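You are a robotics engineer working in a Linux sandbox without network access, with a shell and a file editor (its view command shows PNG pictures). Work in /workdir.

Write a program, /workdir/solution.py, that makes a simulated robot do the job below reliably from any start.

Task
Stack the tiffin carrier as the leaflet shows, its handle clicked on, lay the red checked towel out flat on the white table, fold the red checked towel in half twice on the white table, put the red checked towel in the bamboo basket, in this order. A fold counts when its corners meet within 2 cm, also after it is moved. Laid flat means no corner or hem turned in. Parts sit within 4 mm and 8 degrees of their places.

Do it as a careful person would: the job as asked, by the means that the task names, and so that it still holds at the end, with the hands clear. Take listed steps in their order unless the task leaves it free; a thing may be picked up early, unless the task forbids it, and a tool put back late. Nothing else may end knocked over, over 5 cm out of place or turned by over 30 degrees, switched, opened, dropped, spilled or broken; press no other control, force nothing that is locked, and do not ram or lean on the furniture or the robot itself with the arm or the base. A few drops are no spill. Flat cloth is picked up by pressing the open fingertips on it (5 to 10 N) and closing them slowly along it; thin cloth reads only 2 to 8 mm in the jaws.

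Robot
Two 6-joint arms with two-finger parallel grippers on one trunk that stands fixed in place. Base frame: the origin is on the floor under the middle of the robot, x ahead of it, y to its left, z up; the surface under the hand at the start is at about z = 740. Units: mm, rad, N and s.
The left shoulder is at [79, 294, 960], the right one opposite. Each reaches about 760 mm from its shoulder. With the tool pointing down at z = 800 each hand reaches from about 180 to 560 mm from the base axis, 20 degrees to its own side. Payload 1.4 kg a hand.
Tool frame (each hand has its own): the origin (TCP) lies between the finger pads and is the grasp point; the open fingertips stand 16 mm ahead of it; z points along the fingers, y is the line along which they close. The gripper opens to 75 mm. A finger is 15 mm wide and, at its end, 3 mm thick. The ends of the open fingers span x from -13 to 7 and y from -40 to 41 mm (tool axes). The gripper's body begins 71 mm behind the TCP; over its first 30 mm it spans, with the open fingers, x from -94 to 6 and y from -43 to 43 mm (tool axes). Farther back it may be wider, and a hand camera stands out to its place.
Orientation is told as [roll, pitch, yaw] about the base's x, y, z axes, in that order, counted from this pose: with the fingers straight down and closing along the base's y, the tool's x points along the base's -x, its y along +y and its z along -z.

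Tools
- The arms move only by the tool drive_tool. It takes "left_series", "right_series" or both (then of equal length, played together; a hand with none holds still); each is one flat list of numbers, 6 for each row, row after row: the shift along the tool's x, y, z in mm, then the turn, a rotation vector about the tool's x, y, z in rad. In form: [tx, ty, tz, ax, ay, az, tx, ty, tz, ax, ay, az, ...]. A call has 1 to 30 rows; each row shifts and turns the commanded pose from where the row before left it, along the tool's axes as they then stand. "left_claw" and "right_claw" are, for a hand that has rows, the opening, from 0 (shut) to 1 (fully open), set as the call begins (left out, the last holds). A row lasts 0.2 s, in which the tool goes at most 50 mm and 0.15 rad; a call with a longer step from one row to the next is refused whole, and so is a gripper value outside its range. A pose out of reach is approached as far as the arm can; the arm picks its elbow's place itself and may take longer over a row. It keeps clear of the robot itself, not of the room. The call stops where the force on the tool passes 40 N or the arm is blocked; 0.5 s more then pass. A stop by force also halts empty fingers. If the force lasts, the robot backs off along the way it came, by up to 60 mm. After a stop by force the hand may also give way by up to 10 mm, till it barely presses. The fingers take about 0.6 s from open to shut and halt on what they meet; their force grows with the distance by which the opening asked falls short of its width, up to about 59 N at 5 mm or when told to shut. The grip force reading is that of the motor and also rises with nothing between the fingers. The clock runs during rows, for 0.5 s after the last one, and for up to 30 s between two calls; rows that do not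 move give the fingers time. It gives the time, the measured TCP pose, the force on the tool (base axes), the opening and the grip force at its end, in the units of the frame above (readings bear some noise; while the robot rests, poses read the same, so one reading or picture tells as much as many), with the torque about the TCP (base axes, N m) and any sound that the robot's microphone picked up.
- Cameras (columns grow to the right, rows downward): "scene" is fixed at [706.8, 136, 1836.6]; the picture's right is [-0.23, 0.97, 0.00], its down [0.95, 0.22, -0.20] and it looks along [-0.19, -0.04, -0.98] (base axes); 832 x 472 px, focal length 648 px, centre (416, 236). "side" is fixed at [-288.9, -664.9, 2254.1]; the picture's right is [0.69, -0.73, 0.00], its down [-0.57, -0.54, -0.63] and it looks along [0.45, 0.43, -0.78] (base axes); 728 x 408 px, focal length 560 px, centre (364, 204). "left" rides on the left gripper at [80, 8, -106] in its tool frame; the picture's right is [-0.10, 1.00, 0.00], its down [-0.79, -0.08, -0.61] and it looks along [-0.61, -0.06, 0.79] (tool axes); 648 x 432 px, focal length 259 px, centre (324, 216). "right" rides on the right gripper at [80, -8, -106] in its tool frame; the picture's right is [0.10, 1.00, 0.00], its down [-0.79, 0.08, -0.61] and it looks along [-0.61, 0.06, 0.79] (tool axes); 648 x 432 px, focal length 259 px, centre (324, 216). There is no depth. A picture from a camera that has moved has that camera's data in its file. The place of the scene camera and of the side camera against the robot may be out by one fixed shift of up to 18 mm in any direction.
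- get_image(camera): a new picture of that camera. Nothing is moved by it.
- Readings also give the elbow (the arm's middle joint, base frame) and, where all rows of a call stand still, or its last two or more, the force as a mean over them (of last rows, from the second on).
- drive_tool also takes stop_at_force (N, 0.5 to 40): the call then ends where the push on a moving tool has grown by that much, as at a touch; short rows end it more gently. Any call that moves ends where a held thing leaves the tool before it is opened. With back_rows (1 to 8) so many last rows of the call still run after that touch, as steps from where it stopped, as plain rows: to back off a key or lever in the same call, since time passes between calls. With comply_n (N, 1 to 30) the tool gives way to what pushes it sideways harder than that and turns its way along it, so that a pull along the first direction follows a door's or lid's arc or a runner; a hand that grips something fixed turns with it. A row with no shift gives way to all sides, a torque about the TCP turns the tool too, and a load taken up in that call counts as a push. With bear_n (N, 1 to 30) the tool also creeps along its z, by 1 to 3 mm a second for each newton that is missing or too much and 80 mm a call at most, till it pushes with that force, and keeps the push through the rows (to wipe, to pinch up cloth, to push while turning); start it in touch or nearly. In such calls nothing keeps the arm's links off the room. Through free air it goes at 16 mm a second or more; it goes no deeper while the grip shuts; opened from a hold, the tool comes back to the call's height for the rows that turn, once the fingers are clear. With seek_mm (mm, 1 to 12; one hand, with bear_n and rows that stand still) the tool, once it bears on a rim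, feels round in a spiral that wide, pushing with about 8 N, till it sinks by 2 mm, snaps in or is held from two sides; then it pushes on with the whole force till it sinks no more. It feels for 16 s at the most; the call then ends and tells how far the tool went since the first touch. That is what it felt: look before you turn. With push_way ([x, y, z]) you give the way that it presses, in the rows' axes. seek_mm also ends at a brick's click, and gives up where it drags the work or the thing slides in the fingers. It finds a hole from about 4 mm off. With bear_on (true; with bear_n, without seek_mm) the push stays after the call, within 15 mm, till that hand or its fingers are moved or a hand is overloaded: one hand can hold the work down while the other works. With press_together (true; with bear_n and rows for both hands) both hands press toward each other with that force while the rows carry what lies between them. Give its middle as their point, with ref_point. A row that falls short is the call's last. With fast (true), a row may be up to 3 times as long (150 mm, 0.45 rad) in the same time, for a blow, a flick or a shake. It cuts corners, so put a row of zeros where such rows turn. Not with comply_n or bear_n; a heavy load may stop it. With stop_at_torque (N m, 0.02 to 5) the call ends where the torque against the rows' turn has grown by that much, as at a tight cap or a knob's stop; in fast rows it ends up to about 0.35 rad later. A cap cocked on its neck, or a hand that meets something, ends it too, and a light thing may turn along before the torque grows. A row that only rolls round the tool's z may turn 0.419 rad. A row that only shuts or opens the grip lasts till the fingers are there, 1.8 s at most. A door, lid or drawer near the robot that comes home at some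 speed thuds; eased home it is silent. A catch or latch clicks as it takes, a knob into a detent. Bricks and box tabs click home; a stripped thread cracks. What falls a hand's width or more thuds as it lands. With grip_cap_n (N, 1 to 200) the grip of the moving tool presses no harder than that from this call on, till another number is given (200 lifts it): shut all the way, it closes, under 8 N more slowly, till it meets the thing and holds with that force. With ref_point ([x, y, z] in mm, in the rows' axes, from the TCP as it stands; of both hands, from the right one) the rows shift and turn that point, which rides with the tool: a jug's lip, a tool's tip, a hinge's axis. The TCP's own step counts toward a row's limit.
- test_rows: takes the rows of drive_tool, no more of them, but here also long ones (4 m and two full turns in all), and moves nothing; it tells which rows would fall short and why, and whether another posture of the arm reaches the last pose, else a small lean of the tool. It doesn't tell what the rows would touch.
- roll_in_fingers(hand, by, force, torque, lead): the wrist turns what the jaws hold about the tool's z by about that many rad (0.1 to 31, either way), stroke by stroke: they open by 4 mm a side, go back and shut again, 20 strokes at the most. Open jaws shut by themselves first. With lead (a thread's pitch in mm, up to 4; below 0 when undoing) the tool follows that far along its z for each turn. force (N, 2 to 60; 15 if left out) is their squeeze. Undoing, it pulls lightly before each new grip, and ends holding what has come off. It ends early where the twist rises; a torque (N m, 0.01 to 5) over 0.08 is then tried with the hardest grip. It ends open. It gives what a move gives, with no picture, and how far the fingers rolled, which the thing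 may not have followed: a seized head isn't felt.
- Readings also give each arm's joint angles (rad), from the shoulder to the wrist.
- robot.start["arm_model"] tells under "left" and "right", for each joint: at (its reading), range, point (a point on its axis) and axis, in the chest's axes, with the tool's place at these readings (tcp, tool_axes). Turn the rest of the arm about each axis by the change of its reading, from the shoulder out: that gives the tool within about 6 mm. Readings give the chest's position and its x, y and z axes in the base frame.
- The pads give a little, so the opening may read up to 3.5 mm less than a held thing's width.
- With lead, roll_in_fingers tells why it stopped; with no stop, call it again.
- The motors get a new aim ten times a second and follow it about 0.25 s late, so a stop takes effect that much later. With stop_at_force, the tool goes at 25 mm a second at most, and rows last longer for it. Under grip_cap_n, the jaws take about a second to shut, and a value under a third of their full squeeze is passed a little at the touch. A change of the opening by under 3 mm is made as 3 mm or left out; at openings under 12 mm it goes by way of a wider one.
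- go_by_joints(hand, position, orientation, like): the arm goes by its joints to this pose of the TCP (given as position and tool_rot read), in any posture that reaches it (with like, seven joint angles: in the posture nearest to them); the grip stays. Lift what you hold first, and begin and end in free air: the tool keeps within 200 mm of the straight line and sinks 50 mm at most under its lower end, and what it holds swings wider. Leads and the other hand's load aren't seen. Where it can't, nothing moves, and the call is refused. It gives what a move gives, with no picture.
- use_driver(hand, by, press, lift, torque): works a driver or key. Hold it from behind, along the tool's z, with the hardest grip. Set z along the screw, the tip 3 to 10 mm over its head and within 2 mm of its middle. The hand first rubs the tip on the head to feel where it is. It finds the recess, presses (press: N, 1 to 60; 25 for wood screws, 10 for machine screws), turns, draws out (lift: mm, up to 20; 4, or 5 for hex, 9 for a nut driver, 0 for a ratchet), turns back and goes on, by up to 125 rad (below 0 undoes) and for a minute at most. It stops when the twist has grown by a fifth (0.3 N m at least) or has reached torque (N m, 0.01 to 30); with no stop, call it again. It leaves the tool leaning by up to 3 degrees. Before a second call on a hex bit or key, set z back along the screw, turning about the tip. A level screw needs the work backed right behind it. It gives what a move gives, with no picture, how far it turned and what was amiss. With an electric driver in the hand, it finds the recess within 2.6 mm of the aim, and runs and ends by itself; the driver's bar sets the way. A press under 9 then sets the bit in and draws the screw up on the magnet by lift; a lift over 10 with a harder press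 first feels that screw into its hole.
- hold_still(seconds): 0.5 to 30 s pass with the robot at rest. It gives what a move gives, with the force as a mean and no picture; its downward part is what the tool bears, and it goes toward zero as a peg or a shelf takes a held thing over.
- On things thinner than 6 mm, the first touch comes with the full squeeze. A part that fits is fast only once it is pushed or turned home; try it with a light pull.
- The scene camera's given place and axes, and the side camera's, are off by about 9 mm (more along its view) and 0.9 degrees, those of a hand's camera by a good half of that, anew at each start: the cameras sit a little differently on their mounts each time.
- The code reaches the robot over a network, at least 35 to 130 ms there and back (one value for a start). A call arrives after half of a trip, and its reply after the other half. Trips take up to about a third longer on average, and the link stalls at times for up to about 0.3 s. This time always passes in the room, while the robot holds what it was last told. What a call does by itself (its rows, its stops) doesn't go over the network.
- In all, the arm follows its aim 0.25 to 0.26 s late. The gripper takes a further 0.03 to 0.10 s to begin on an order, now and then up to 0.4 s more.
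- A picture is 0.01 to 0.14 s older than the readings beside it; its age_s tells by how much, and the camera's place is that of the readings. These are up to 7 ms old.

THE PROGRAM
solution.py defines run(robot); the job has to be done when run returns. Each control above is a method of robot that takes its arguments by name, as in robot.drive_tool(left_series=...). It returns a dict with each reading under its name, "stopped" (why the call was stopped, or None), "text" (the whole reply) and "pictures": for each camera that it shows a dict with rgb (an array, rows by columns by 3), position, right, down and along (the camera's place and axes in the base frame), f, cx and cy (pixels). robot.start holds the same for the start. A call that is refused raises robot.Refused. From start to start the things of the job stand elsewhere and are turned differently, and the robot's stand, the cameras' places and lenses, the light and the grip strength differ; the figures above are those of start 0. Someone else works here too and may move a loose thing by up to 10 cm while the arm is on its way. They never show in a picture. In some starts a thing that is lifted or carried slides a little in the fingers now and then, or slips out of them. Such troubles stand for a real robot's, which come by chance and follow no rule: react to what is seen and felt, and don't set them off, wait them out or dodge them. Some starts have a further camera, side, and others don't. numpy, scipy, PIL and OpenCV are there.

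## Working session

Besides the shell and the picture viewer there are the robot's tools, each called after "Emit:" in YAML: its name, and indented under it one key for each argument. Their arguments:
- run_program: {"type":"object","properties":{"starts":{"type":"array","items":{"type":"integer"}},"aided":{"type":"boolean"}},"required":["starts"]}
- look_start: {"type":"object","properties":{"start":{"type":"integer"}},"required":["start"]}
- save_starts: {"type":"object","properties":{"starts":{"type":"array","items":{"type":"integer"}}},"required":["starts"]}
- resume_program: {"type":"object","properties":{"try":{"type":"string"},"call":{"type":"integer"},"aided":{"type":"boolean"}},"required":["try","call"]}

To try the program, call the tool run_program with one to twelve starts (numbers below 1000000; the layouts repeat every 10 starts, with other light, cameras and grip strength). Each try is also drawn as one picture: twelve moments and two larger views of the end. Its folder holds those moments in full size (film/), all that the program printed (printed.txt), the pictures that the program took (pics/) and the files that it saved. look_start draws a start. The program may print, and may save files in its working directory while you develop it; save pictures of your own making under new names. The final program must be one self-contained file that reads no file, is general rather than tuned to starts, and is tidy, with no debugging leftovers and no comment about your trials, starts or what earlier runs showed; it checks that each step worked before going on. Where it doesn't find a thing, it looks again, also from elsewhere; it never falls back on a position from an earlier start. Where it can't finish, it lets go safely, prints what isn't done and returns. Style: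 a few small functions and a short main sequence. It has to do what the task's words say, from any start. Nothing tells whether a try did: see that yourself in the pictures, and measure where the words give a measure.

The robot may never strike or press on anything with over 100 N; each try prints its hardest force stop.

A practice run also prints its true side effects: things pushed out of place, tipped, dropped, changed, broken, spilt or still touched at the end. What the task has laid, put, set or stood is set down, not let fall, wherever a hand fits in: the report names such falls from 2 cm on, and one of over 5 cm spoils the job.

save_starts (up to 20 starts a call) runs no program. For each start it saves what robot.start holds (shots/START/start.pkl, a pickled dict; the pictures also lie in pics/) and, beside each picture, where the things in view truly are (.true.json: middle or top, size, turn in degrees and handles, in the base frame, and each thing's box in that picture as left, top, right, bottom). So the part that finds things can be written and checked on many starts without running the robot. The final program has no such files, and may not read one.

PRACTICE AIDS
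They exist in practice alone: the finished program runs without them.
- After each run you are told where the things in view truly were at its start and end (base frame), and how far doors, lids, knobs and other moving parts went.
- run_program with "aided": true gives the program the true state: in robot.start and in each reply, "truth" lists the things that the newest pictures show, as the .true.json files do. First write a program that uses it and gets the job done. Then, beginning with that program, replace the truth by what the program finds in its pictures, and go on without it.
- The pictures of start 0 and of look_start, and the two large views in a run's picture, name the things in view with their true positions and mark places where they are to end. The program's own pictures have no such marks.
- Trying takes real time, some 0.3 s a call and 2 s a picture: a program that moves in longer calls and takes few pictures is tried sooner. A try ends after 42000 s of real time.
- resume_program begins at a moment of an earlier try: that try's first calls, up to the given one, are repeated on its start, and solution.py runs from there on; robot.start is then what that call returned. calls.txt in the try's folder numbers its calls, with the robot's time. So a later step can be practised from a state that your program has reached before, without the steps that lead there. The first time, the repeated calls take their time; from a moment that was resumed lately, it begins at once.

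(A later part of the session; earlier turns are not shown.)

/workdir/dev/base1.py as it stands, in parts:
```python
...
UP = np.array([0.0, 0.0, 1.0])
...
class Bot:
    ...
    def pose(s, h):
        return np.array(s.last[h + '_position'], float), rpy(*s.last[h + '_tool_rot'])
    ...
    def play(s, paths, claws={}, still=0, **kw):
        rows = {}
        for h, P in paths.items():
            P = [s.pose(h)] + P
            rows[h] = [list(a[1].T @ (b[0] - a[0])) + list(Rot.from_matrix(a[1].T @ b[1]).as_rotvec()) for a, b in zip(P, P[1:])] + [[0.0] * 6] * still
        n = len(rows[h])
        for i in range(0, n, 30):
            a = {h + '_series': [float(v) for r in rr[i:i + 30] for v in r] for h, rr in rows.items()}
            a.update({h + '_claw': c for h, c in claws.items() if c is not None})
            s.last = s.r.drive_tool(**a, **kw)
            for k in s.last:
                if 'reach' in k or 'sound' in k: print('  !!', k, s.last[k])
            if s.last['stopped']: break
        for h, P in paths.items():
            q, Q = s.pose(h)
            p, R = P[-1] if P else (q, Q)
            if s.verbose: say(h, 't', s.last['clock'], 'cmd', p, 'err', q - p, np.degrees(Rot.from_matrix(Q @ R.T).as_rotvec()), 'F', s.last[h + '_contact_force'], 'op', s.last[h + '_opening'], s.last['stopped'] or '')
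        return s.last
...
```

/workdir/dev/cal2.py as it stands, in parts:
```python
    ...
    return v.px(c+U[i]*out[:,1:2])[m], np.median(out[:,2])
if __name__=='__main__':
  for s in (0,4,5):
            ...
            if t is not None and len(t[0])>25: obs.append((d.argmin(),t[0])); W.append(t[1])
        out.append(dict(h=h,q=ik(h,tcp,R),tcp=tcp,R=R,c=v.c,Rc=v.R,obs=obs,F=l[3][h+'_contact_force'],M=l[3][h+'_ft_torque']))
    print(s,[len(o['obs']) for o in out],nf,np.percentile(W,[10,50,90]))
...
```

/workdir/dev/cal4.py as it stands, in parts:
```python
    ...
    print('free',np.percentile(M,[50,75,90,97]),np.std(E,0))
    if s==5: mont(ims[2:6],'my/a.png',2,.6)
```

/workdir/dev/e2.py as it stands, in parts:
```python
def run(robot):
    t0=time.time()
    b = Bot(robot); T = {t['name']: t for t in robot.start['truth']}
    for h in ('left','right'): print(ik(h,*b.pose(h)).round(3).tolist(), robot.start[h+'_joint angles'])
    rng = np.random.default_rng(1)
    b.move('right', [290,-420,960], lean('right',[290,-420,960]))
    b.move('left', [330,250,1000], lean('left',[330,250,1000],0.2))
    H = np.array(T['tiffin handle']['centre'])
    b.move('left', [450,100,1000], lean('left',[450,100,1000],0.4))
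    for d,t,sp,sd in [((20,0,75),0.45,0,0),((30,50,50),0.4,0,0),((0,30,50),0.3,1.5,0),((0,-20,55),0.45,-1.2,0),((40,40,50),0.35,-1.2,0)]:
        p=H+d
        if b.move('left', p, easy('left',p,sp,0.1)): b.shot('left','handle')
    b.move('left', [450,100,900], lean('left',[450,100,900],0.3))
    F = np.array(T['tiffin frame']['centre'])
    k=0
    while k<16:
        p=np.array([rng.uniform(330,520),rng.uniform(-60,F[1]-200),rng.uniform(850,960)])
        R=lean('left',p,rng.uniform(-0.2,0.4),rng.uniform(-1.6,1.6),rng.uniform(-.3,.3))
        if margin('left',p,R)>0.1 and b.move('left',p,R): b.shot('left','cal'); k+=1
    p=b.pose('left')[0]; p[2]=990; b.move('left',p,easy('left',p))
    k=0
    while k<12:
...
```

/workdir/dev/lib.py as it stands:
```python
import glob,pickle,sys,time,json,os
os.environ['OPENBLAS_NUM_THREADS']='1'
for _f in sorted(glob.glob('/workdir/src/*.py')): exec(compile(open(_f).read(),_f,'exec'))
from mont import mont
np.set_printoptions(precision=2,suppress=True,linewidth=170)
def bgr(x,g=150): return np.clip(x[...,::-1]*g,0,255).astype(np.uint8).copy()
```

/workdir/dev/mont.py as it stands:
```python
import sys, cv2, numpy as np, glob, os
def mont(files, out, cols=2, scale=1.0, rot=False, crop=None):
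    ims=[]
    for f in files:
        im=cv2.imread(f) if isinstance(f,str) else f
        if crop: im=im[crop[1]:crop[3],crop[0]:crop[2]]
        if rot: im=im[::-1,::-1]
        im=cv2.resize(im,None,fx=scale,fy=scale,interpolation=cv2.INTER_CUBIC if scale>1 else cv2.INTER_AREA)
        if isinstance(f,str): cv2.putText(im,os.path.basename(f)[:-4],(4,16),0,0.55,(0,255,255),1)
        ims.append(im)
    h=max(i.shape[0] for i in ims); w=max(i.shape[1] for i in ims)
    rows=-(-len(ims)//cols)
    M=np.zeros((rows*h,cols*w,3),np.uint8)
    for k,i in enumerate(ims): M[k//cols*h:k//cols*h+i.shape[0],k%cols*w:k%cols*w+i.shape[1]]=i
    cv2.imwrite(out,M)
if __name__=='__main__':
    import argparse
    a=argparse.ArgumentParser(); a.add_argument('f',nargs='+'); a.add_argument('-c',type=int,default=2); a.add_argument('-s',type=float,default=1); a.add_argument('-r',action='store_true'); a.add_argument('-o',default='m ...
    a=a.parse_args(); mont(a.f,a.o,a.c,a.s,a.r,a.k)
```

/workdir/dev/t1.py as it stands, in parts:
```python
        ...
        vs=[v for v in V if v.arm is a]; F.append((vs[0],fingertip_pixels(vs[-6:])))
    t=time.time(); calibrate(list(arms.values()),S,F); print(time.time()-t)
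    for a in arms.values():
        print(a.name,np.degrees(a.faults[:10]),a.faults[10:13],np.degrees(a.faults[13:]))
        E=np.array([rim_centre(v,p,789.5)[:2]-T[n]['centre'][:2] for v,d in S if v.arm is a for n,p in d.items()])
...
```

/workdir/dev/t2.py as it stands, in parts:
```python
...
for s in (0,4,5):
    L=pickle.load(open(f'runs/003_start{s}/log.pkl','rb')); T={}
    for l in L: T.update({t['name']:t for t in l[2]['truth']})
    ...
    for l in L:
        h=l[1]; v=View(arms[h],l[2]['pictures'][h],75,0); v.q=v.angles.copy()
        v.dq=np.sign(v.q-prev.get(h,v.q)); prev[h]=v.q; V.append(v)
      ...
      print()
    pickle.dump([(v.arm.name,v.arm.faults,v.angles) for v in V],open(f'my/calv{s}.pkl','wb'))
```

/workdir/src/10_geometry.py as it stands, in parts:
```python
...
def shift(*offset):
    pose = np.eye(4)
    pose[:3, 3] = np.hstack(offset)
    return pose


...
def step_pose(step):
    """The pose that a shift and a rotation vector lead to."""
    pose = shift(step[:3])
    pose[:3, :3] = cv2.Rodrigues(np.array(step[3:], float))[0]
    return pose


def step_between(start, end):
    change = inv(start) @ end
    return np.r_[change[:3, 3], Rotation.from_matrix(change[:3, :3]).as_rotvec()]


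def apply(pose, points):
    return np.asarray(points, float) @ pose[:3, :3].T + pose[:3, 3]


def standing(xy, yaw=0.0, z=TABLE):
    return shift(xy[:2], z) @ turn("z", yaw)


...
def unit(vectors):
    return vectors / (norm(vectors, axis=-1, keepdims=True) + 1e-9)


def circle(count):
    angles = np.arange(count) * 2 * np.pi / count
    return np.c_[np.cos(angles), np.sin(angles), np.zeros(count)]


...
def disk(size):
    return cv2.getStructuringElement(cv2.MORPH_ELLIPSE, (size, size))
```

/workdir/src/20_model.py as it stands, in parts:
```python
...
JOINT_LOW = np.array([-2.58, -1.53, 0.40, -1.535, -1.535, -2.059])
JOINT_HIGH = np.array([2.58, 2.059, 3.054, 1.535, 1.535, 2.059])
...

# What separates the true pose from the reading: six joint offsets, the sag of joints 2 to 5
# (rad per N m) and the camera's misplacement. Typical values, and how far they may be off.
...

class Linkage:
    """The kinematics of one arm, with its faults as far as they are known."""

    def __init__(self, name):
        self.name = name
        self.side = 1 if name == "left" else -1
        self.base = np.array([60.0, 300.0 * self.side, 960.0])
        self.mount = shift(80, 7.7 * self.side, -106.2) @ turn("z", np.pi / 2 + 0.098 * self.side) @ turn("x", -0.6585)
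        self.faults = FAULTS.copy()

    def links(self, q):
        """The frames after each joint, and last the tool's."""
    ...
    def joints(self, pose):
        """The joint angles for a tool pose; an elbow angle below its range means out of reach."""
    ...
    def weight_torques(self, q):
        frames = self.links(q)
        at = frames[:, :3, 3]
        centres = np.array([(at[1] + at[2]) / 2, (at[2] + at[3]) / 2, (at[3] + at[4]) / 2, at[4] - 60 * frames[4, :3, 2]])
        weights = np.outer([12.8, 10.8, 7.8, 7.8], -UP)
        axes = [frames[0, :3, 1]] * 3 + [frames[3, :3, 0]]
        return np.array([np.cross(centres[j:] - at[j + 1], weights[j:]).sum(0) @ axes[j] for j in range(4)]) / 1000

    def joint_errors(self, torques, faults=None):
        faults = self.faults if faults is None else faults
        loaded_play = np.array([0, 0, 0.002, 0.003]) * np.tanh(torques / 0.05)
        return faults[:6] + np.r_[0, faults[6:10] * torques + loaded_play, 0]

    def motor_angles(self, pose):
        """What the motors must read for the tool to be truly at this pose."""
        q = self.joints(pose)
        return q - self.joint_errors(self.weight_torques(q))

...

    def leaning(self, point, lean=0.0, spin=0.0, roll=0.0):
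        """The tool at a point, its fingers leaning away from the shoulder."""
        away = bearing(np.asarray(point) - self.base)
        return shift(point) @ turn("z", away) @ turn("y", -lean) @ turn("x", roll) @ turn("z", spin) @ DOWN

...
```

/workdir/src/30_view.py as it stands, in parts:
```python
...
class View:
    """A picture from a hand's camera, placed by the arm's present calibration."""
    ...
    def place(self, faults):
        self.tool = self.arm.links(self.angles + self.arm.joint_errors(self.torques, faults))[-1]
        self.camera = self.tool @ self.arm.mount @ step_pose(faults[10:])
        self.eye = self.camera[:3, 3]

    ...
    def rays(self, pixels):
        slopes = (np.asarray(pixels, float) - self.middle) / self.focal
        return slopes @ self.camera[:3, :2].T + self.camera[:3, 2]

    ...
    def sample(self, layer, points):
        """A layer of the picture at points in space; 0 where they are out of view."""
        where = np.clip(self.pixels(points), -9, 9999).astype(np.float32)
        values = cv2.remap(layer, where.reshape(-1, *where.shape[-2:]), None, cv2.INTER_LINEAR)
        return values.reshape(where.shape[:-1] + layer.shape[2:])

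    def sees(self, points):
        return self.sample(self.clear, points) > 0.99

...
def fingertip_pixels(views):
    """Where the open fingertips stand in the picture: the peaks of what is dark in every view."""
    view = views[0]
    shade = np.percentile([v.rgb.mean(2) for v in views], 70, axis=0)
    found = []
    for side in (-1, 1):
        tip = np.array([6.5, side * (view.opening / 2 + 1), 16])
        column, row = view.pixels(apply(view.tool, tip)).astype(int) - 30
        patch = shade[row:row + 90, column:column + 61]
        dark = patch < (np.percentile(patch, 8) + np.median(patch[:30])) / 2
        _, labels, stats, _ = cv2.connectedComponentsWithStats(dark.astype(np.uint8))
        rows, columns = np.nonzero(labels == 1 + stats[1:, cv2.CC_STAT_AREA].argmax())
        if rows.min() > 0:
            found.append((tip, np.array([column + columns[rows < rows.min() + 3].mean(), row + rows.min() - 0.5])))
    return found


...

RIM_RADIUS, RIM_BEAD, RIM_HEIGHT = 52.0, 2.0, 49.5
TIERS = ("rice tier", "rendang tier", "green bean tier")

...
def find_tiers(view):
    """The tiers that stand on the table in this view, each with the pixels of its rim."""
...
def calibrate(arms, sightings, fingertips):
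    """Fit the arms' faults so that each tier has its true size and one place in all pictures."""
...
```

```bash
cd /workdir; cat > dev/t3.py <<'EOF'
from lib import *
import lib
for s in (0,4,5):
    L=pickle.load(open(f'runs/003_start{s}/log.pkl','rb')); T={}
    for l in L: T.update({t['name']:t for t in l[2]['truth']})
    cal=pickle.load(open(f'my/calv{s}.pkl','rb'))
    arms={h:Linkage(h) for h in ('left','right')}; V=[]; prev={}
    arms['left'].mount[:3,3]=[79.4,7.3,-105.8]; arms['right'].mount[:3,3]=[80.1,-7.4,-106.5]
    sift=cv2.SIFT_create(1500,contrastThreshold=.01,enable_precise_upscale=True)
    for l,c in zip(L,cal):
        h=l[1]; arms[h].faults=c[1]; v=View(arms[h],l[2]['pictures'][h],75,0); v.q=v.angles.copy()
        v.dq=np.sign(v.q-prev.get(h,v.q)); prev[h]=v.q; V.append(v); v.F=np.r_[l[3][h+'_contact_force'],l[3][h+'_ft_torque']]
        k,v.des=sift.detectAndCompute(cv2.cvtColor(l[2]['pictures'][h]['rgb'],cv2.COLOR_RGB2GRAY),cv2.erode(v.clear,disk(15)).astype(np.uint8)); v.kp=np.array([x.pt for x in k]); v.sz=np.array([x.size for x in k])
    bf=cv2.BFMatcher(); pairs=[]
    for i,j in itertools.combinations(range(len(V)),2):
        a,b=V[i],V[j]; m=[(x.queryIdx,x.trainIdx) for x,y in bf.knnMatch(a.des,b.des,2) if x.distance<.7*y.distance and a.sz[x.queryIdx]<8 and b.sz[x.trainIdx]<8]
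        if len(m)<15: continue
        m=np.array(m); pa,pb=a.kp[m[:,0]],b.kp[m[:,1]]; ra,rb=unit(a.rays(pa)),unit(b.rays(pb)); t=unit(b.eye-a.eye)
        e=(np.cross(ra,t)*rb).sum(1)/np.sqrt((np.cross(ra,t)**2+np.cross(rb,t)**2).sum(1))*259; ok=abs(e)<5
        if ok.sum()>12: pairs.append((i,j,pa[ok][::max(1,ok.sum()//60)],pb[ok][::max(1,ok.sum()//60)]))
    S=[find_tiers(v) for v in V]; N=len(V); C0=[v.camera.copy() for v in V]
    def setc(i,x): V[i].camera=C0[i]@step_pose(x*[1,1,1,.004,.004,.004]); V[i].eye=V[i].camera[:3,3]
    def fp(i,j,pa,pb,g):
        a,b=V[i],V[j]; ra,rb=unit(a.rays(und(pa,g))),unit(b.rays(und(pb,g))); t=unit(b.eye-a.eye)
        return (np.cross(ra,t)*rb).sum(1)/np.sqrt((np.cross(ra,t)**2+np.cross(rb,t)**2).sum(1))*259
    def und(p,g):
        d=(p-V[0].middle-g[6:8])/259; return V[0].middle+259*d*(1+g[4]*.004+g[5]*.004*(d**2).sum(1,keepdims=True))
    def fr(i,g):
        v=V[i]; out=[np.zeros(0)]
        for n,p in S[i].items():
            c=np.r_[T[n]['centre'][:2]+g[8:].reshape(3,2)[TIERS.index(n)]*.03,789.5]; rays=unit(v.rays(und(p,g))); d=(c-v.eye)[2]/rays[:,2]; sp=unit(v.eye+d[:,None]*rays-c); o=unit(np.cross(rays,np.cross(UP,sp)))
            out.append((((v.eye-c-(52+g[0])*sp)*o).sum(1)-2-g[1]-g[2]*abs(o[:,2]))*259/d-g[3])
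        return np.concatenate(out)
    G=14; X=np.zeros(6*N+G)
    blocks=[([i,j],lambda g,i=i,j=j,pa=pa,pb=pb:fp(i,j,pa,pb,g)) for i,j,pa,pb in pairs]+[([i],lambda g,i=i:fr(i,g)) for i in range(N)]
    for it in range(9):
        H=np.diag(np.r_[np.full(6*N,.002),np.full(G,.02)]); b=-H@X; E=[[],[]]
        for vs,f in blocks:
            idx=np.r_[np.concatenate([np.arange(6*i,6*i+6) for i in vs]),np.arange(6*N,6*N+G)[slice(4,8) if len(vs)==2 else slice(None)]]
            def ev(Y):
                for i in vs: setc(i,Y[6*i:6*i+6])
                return f(Y[6*N:])
            r=ev(X); J=[]
            for k in idx:
                Y=X.copy(); Y[k]+=1e-3; J.append((ev(Y)-r)/1e-3)
            J=np.array(J); w=1/(1+(r/(2 if it<3 else .5))**2); H[np.ix_(idx,idx)]+=(J*w)@J.T; b[idx]-=(J*w)@r; E[len(vs)-1]+=list(abs(r))
        X+=np.linalg.solve(H,b)
    cov=np.linalg.inv(H)*.3**2
    print(s,len(pairs),[np.percentile(e,[50,90]) for e in E],'R,bead,box,px,f,k1,cx,cy',X[6*N:6*N+8])
    for i in range(N): setc(i,X[6*i:6*i+6])
    pickle.dump([dict(h=v.arm.name,q=v.q,dq=v.dq,cam=v.camera,F=v.F,H=H[6*i:6*i+6,6*i:6*i+6]) for i,v in enumerate(V)],open(f'my/ba{s}.pkl','wb'))
EOF
time python3 dev/t3.py
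```

```text
0 306 [array([0.09, 0.37]), array([0.12, 0.78])] R,bead,box,px,f,k1,cx,cy [ 1.14 -1.02  0.31 -0.1  -0.85 -0.14 -0.13  0.75]
4 246 [array([0.09, 0.32]), array([0.15, 0.95])] R,bead,box,px,f,k1,cx,cy [ 1.86 -1.78  0.44 -0.06 -0.6  -0.14 -0.11  0.63]
5 251 [array([0.09, 0.31]), array([0.15, 0.94])] R,bead,box,px,f,k1,cx,cy [ 0.85 -0.76  0.05 -0.07  0.03 -0.11  0.08 -0.  ]
real	0m53.813s
user	1m6.573s
sys	0m2.327s
```

```bash
cd /workdir; sed -i 's/np.full(G,.02)/[.02]*4+[1e6]*4+[.02]*6/' dev/t3.py; python3 dev/t3.py; cat > dev/t4.py <<'EOF'
from lib import *
for s in (0,4,5):
  O=pickle.load(open(f'my/ba{s}.pkl','rb'))
  for h in ('left','right'):
    a=Linkage(h); a.mount[:3,3]=[79.4,7.3,-105.8] if h=='left' else [80.1,-7.4,-106.5]
    Oh=[o for o in O if o['h']==h][1:]; Oh=[o for o in Oh if np.linalg.eigvalsh(o['H'])[0]>.3]
    for o in Oh: o['t']=a.weight_torques(o['q'])
    for name,use in (('basic',[]),('z',[24]),('base',range(22,28))):
        m=np.zeros(28); m[:22]=1; m[list(use)]=1
        def f(x,raw=False):
            x=x*m; fl=FAULTS+FAULT_SPREAD*x[:16]; r=[]
            for o in Oh:
                cam=shift(a.base)@step_pose(x[22:28]*[10,10,10,.01,.01,.01])@shift(-a.base)@a.links(o['q']-o['dq']*x[16:22]*.002+a.joint_errors(o['t'],fl))[-1]@a.mount@step_pose(fl[10:])
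                r.append(step_between(o['cam']@shift(0,0,150),cam@shift(0,0,150))*[1,1,1,200,200,200])
            return np.array(r) if raw else np.r_[np.ravel(r),x*.5]
        r=least_squares(f,np.zeros(28),loss='soft_l1'); fl=FAULTS+FAULT_SPREAD*r.x[:16]
        print(s,h[0],len(Oh),name,f(r.x,1).std(0),np.degrees(fl[:10]),fl[10:13].round(1),r.x[22:][m[22:]>0])
    print('    play',r.x[16:22]*2)
EOF
time python3 dev/t4.py
```

```text
0 306 [array([0.09, 0.37]), array([0.12, 0.78])] R,bead,box,px,f,k1,cx,cy [ 1.12 -1.03  0.29 -0.07 -0.   -0.   -0.    0.  ]
4 246 [array([0.09, 0.31]), array([0.15, 0.95])] R,bead,box,px,f,k1,cx,cy [ 1.85 -1.8   0.45 -0.04 -0.   -0.   -0.    0.  ]
5 251 [array([0.09, 0.31]), array([0.15, 0.95])] R,bead,box,px,f,k1,cx,cy [ 0.84 -0.75  0.05 -0.06  0.   -0.    0.    0.  ]
0 l 29 basic [1.29 1.37 1.59 1.04 0.79 0.73] [-1.18 -2.36  2.05 -2.74  2.08  1.41  0.12  0.03  0.38  0.16] [-3.9  1.4  1.5] []
0 l 29 z [1.23 1.43 1.33 0.96 0.74 0.72] [-1.19 -2.28  1.02 -1.62  2.07  1.41  0.12  0.01  0.18 -0.23] [-3.7  3.5 -0.9] [-0.79]
0 l 29 base [0.47 0.49 0.44 0.29 0.27 0.25] [-0.34  0.35 -0.04 -2.03  1.43  0.83  0.04  0.04  0.4   0.22] [-3.5  0.8  2.2] [-0.77 -0.04 -0.14 -0.04 -1.79 -0.15]
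    play [ 1.38  0.34  0.48 -0.08  0.36  0.37]
0 r 9 basic [0.78 0.34 0.45 0.39 0.53 0.58] [ 0.76 -0.49 -0.23 -0.31 -2.24 -0.22  0.04  0.04  0.6   0.3 ] [-1.   1.8  8. ] []
0 r 9 z [0.79 0.35 0.42 0.4  0.52 0.57] [ 0.76 -0.61 -0.49  0.02 -2.25 -0.22  0.04  0.04  0.61  0.29] [-1.1  2.   7.9] [-0.19]
0 r 9 base [0.53 0.23 0.24 0.25 0.27 0.29] [ 0.54 -0.31  0.28  0.04 -1.88 -0.17  0.07  0.05  0.55  0.37] [-2.1  3.1  6.6] [ 0.23  0.25 -0.47  0.36 -2.09  0.23]
    play [ 1.06  0.56  0.04  0.24 -0.25  0.86]
4 l 31 basic [0.96 0.83 1.04 0.77 0.52 0.54] [ 0.41 -1.06  0.86 -1.2  -0.99 -0.06  0.07  0.04  0.38 -0.37] [ 1.3  2.2 -0.2] []
4 l 31 z [0.92 0.87 1.04 0.74 0.51 0.54] [ 0.4  -1.05  0.68 -0.97 -0.98 -0.05  0.07  0.03  0.31 -0.54] [ 1.4  2.7 -0.9] [-0.18]
4 l 31 base [0.59 0.47 0.48 0.37 0.39 0.36] [ 0.4   0.21  0.32 -0.99 -1.5  -0.05  0.04  0.04  0.31  0.16] [ 1.9  1.6 -0. ] [-0.14  0.07 -0.06  0.18 -1.8   0.17]
    play [ 1.32  0.27 -0.17 -0.21  0.86  0.69]
4 r 9 basic [2.14 1.39 0.71 0.63 0.82 0.9 ] [-1.55  2.28 -2.96  3.34  1.13  3.59 -0.04  0.03  0.44  0.2 ] [3.7 0.1 7.8] []
4 r 9 z [1.97 1.09 0.64 0.43 0.71 0.76] [-1.49  4.06 -1.31  0.94  1.58  3.47 -0.12  0.04  0.64  0.23] [ 2.8 -2.2  8. ] [1.55]
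4 r 9 base [0.82 0.24 0.44 0.32 0.33 0.4 ] [-0.46  0.13  0.34  2.8   1.48  2.63  0.04  0.04  0.48  0.43] [2.2 1.4 2.2] [ 1.5   0.23 -0.67 -0.08 -1.9  -0.2 ]
    play [ 1.37  0.27 -0.21 -0.52 -0.6   1.94]
5 l 29 basic [2.16 2.17 1.16 1.06 0.92 0.8 ] [ 1.37  1.45 -1.22  2.18 -0.28  1.55 -0.03  0.05  0.52 -0.9 ] [ 2.8 -1.   7.5] []
5 l 29 z [2.12 1.99 1.11 1.11 0.92 0.81] [ 1.38  1.54 -0.38  1.21 -0.29  1.54 -0.03  0.06  0.67 -0.28] [ 2.6 -3.4 10.1] [0.79]
5 l 29 base [0.54 0.51 0.49 0.37 0.3  0.29] [ 0.41  0.49  0.26  2.21 -0.82  2.47  0.04  0.05  0.5   0.21] [ 2.5 -1.9  5.8] [ 1.04  0.23 -0.27  0.15 -2.29  0.18]
    play [ 1.77  0.02 -0.2   0.21  0.13  0.14]
5 r 8 basic [3.17 3.13 1.33 0.82 0.9  1.04] [-0.17  4.62 -5.22  5.48 -1.59  3.24 -0.06  0.04  0.62  0.38] [-1.4  5.6 10.9] []
5 r 8 z [2.8  2.99 1.84 0.81 0.91 1.02] [ 0.01  5.48 -3.57  3.2  -1.49  3.1  -0.07  0.04  0.65  0.39] [-1.9  2.2 13.1] [1.56]
5 r 8 base [1.46 0.71 1.64 0.46 0.61 0.56] [ 0.72  0.24 -0.73  5.24 -1.26  2.07  0.07  0.05  0.57  0.4 ] [-1.8  7.3  4.6] [ 2.25  0.24 -1.3  -0.78 -2.08  0.3 ]
    play [ 0.73  1.22  1.69 -2.86 -0.44  0.86]
real	0m18.728s
user	0m18.545s
sys	0m0.050s
```

```bash
cd /workdir; python3 - <<'EOF'
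import re
s=open('src/20_model.py').read()
a=s.index('# What separates'); b=s.index('class Linkage')
s=s[:a]+'''# What separates the true pose from the reading: six joint offsets, the sag of joints 2 to 5 (rad per
# N m), and the misplacements of camera and shoulder. Typical values, and how far they may be off.
FAULTS = np.r_[np.zeros(6), 0.0007, 0.0007, 0.008, 0.005, np.zeros(6), 0, 0, 0, 0, -0.019, 0]
FAULT_SPREAD = np.r_[0.008, 0.008, 0.008, 0.04, 0.04, 0.04, 0.0002, 0.0002, 0.002, 0.002,
                     3.5, 3.5, 3.5, 0.008, 0.008, 0.008, 10, 4, 7, 0.005, 0.005, 0.003]
PLAY = np.array([0.0014, 0.0002, 0, 0, 0.0004, 0.0005])


'''+s[b:]
s=s.replace('shift(80, 7.7 * self.side, -106.2)','shift(79.7, 7.4 * self.side, -106.2)')
a=s.index('    def motor_angles'); b=s.index('    def leaning')
s=s[:a]+'''    def shoulder_error(self, faults):
        return shift(self.base) @ step_pose(faults[16:]) @ shift(-self.base)

    def true_pose(self, q, torques, faults):
        return self.shoulder_error(faults) @ self.links(q + self.joint_errors(torques, faults))[-1]

    def motor_angles(self, pose):
        """What the motors must read for the tool to be truly at this pose."""
        q = self.joints(inv(self.shoulder_error(self.faults)) @ pose)
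        return q - self.joint_errors(self.weight_torques(q), self.faults)

    def leeway(self, pose):
        """How far the joints stay from their ends at this pose; below 0 it is out of reach."""
        q = self.joints(inv(self.shoulder_error(self.faults)) @ pose) - self.faults[:6]
        return min((q - JOINT_LOW).min(), (JOINT_HIGH - q).min())

'''+s[b:]
s=s.replace('''    def joint_errors(self, torques, faults=None):
        faults = self.faults if faults is None else faults
''','''    @staticmethod
    def joint_errors(torques, faults):
''')
open('src/20_model.py','w').write(s)
s=open('src/30_view.py').read()
s=s.replace('self.arm.links(self.angles + self.arm.joint_errors(self.torques, faults))[-1]','self.arm.true_pose(self.angles, self.torques, faults)').replace('step_pose(faults[10:])','step_pose(faults[10:16])')
s=s.replace('52.0, 2.0, 49.5','53.0, 1.15, 49.5').replace('[6.5, side * (view.opening / 2 + 1), 16]','[5.2, side * (view.opening / 2 + 2), 16]')
open('src/30_view.py','w').write(s)
s=open('dev/t1.py').read()
s=s.replace("np.degrees(a.faults[13:]))","np.degrees(a.faults[13:16]),a.faults[16:19],np.degrees(a.faults[19:]))").replace("t=time.time(); calibrate(list(arms.values()),S,F)","t=time.time(); calibrate(list(arms.values()),S,F); S=[(v,find_tiers(v)) for v in V]; print(''.join(str(len(x[1])) for x in S)); calibrate(list(arms.values()),S,F)")
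open('dev/t1.py','w').write(s)
EOF
python3 dev/t1.py
cat > dev/t5.py <<'EOF'
from lib import *
def load(s):
    L=pickle.load(open(f'runs/003_start{s}/log.pkl','rb')); T={}
    for l in L: T.update({t['name']:t for t in l[2]['truth']})
    V=[]
    for l,o,c in zip(L,pickle.load(open(f'my/ba{s}.pkl','rb')),pickle.load(open(f'my/calv{s}.pkl','rb'))):
        a=Linkage(l[1]); a.faults=c[1]; v=View(a,l[2]['pictures'][l[1]],75,0); v.camera=o['cam']; v.eye=v.camera[:3,3]
        if np.linalg.eigvalsh(o['H'])[0]>.3: V.append(v)
    return V,{n:standing(t['centre'],np.radians(t.get('yaw',0))) for n,t in T.items() if 'centre' in t}
def plate(v,T,us,ws,eu,ew,o=(0,0,0),k=4,g=200):
    U=np.arange(us[0],us[1],1/k); W=np.arange(ws[1],ws[0],-1/k)
    X=apply(T,np.array(o)+U[None,:,None]*eu+W[:,None,None]*ew); im=bgr(v.sample(v.rgb,X),g)
    for u in range(-200,200,10):
        for w in range(-200,200,10): cv2.circle(im,(int((u-us[0])*k),int((ws[1]-w)*k)),1 if u%50 or w%50 else 3,(0,0,255),-1)
    cv2.putText(im,str(apply(inv(T),v.eye).astype(int)),(2,14),0,.45,(0,255,255))
    return im
ex,ey,ez=np.eye(3)
def best(V,T,pts,n,key=None):
    c=[v for v in V if v.sees(apply(T,pts)).all()]
    return sorted(c,key=key or (lambda v:norm(v.eye-apply(T,pts).mean(0))))[:n]
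if __name__=='__main__':
    V,T=load(4); ims=[]
    H=T['tiffin handle']
    for v in best(V,H,[[-72,0,9],[72,0,9],[0,0,9]],2): ims.append(plate(v,H,(-85,85),(-30,30),ex,ey,(0,0,9)))
    for v in best(V,H,[[-72,0,9],[72,0,9],[0,0,9]],2): ims.append(plate(v,H,(-85,85),(-30,30),ex,ey,(0,0,18)))
    R=T['rendang tier']
    for z in (26,32):
        vs=best(V,R,[[73,0,30],[60,0,30]],6)
        ims+= [np.hstack([plate(v,R,(40,96),(-30,30),ex,ey,(0,0,z)) for v in vv]) for vv in (vs[:3],vs[3:])]
    mont(ims,'my/a.png',2)
    F=T['tiffin frame']; ims=[]
    for v in best(V,F,[[64,0,182],[-64,0,182],[64,0,0],[-64,0,0]],2,lambda v:-abs(apply(inv(F),v.eye)[1])): ims.append(np.vstack([plate(v,F,(-85,85),(100,195),ex,ez),plate(v,F,(-85,85),(-60,60),ex,ey,(0,0,4))]))
    mont(ims,'my/b.png',2)
EOF
python3 dev/t5.py
```

```text
0 002212331311213123212311221223311021211122 3.2322845458984375
002212331311213123212311221223311021211122
19.24449324607849
left [-0.44  0.28 -0.05 -1.97  1.48  0.58  0.05  0.04  0.34  0.25] [-4.19  0.55  2.35] [ 0.08  0.1  -0.07] [-4.58 -2.   -1.31] [-0.1  -1.08 -0.06]
  err [ 3.13 -1.91] [0.56 0.64] 4.514846705686637 misfit [-0.62 -0.12  0.02  0.15  0.38]
right [ 0.33 -0.1   0.17  0.48 -1.91 -0.23  0.04  0.04  0.46  0.24] [-2.17  2.71  7.15] [0.6  0.15 0.03] [ 4.58  2.   -5.22] [ 0.26 -1.29  0.05]
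  err [ 3.21 -1.96] [0.4  0.46] 4.083716347223628 misfit [-0.61 -0.09  0.03  0.16  0.4 ]
[array([-0.04,  0.55]), array([-0.67,  0.46])]
[array([-0.98,  0.26]), array([0.74, 0.11])]
4 110122212321211211312312121121111131202121112 3.2452313899993896
110122212331211211312312121121111131202121012
18.343804597854614
left [ 0.43  0.18  0.45 -1.05 -1.39  0.05  0.04  0.04  0.35  0.22] [2.02 1.36 0.06] [-0.76  0.36  0.22] [-7.55 -0.36  0.12] [ 0.03 -0.99  0.06]
  err [-6.31 -0.73] [0.57 0.55] 7.37089310549203 misfit [-0.4  -0.14 -0.03  0.09  0.34]
right [-0.59  0.12  0.1   3.04  1.72  3.02  0.04  0.04  0.37  0.31] [3.36 2.04 3.79] [ 0.38 -0.42 -0.14] [ 7.55  0.36 -7.37] [ 0.   -1.36 -0.08]
  err [-6.12 -0.83] [0.62 0.59] 7.367717383866079 misfit [-1.03 -0.18  0.    0.15  0.38]
[array([0.3 , 0.96]), array([-0.2 ,  1.35])]
[array([1.15, 0.41]), array([0.46, 0.15])]
5 01111113221122121211112221112312100022100101 2.7387423515319824
01112113221133121211112221112312100113100112
31.380629539489746
left [-0.95  0.69  0.46  2.03 -0.81  2.73  0.04  0.04  0.59  0.16] [ 2.78 -1.79  5.63] [0.91 0.1  0.04] [-4.31  7.21 -2.04] [-0.17 -1.44 -0.13]
  err [-18.42  -5.75] [2.89 1.45] 23.223339319327977 misfit [-0.48 -0.16 -0.02  0.11  0.31]
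right [ 0.87  0.58 -0.13  5.12 -1.    2.76  0.05  0.04  0.42  0.26] [1.54 6.02 8.05] [-0.   -0.83 -0.15] [ 4.31 -7.21 -4.82] [-0.02 -0.92  0.12]
  err [-21.38  -6.11] [4.1  1.16] 23.620997770894462 misfit [-0.7  -0.15  0.    0.17  0.4 ]
[array([0.38, 0.24]), array([0.01, 0.73])]
[array([1.64, 0.68]), array([0.22, 0.96])]
```

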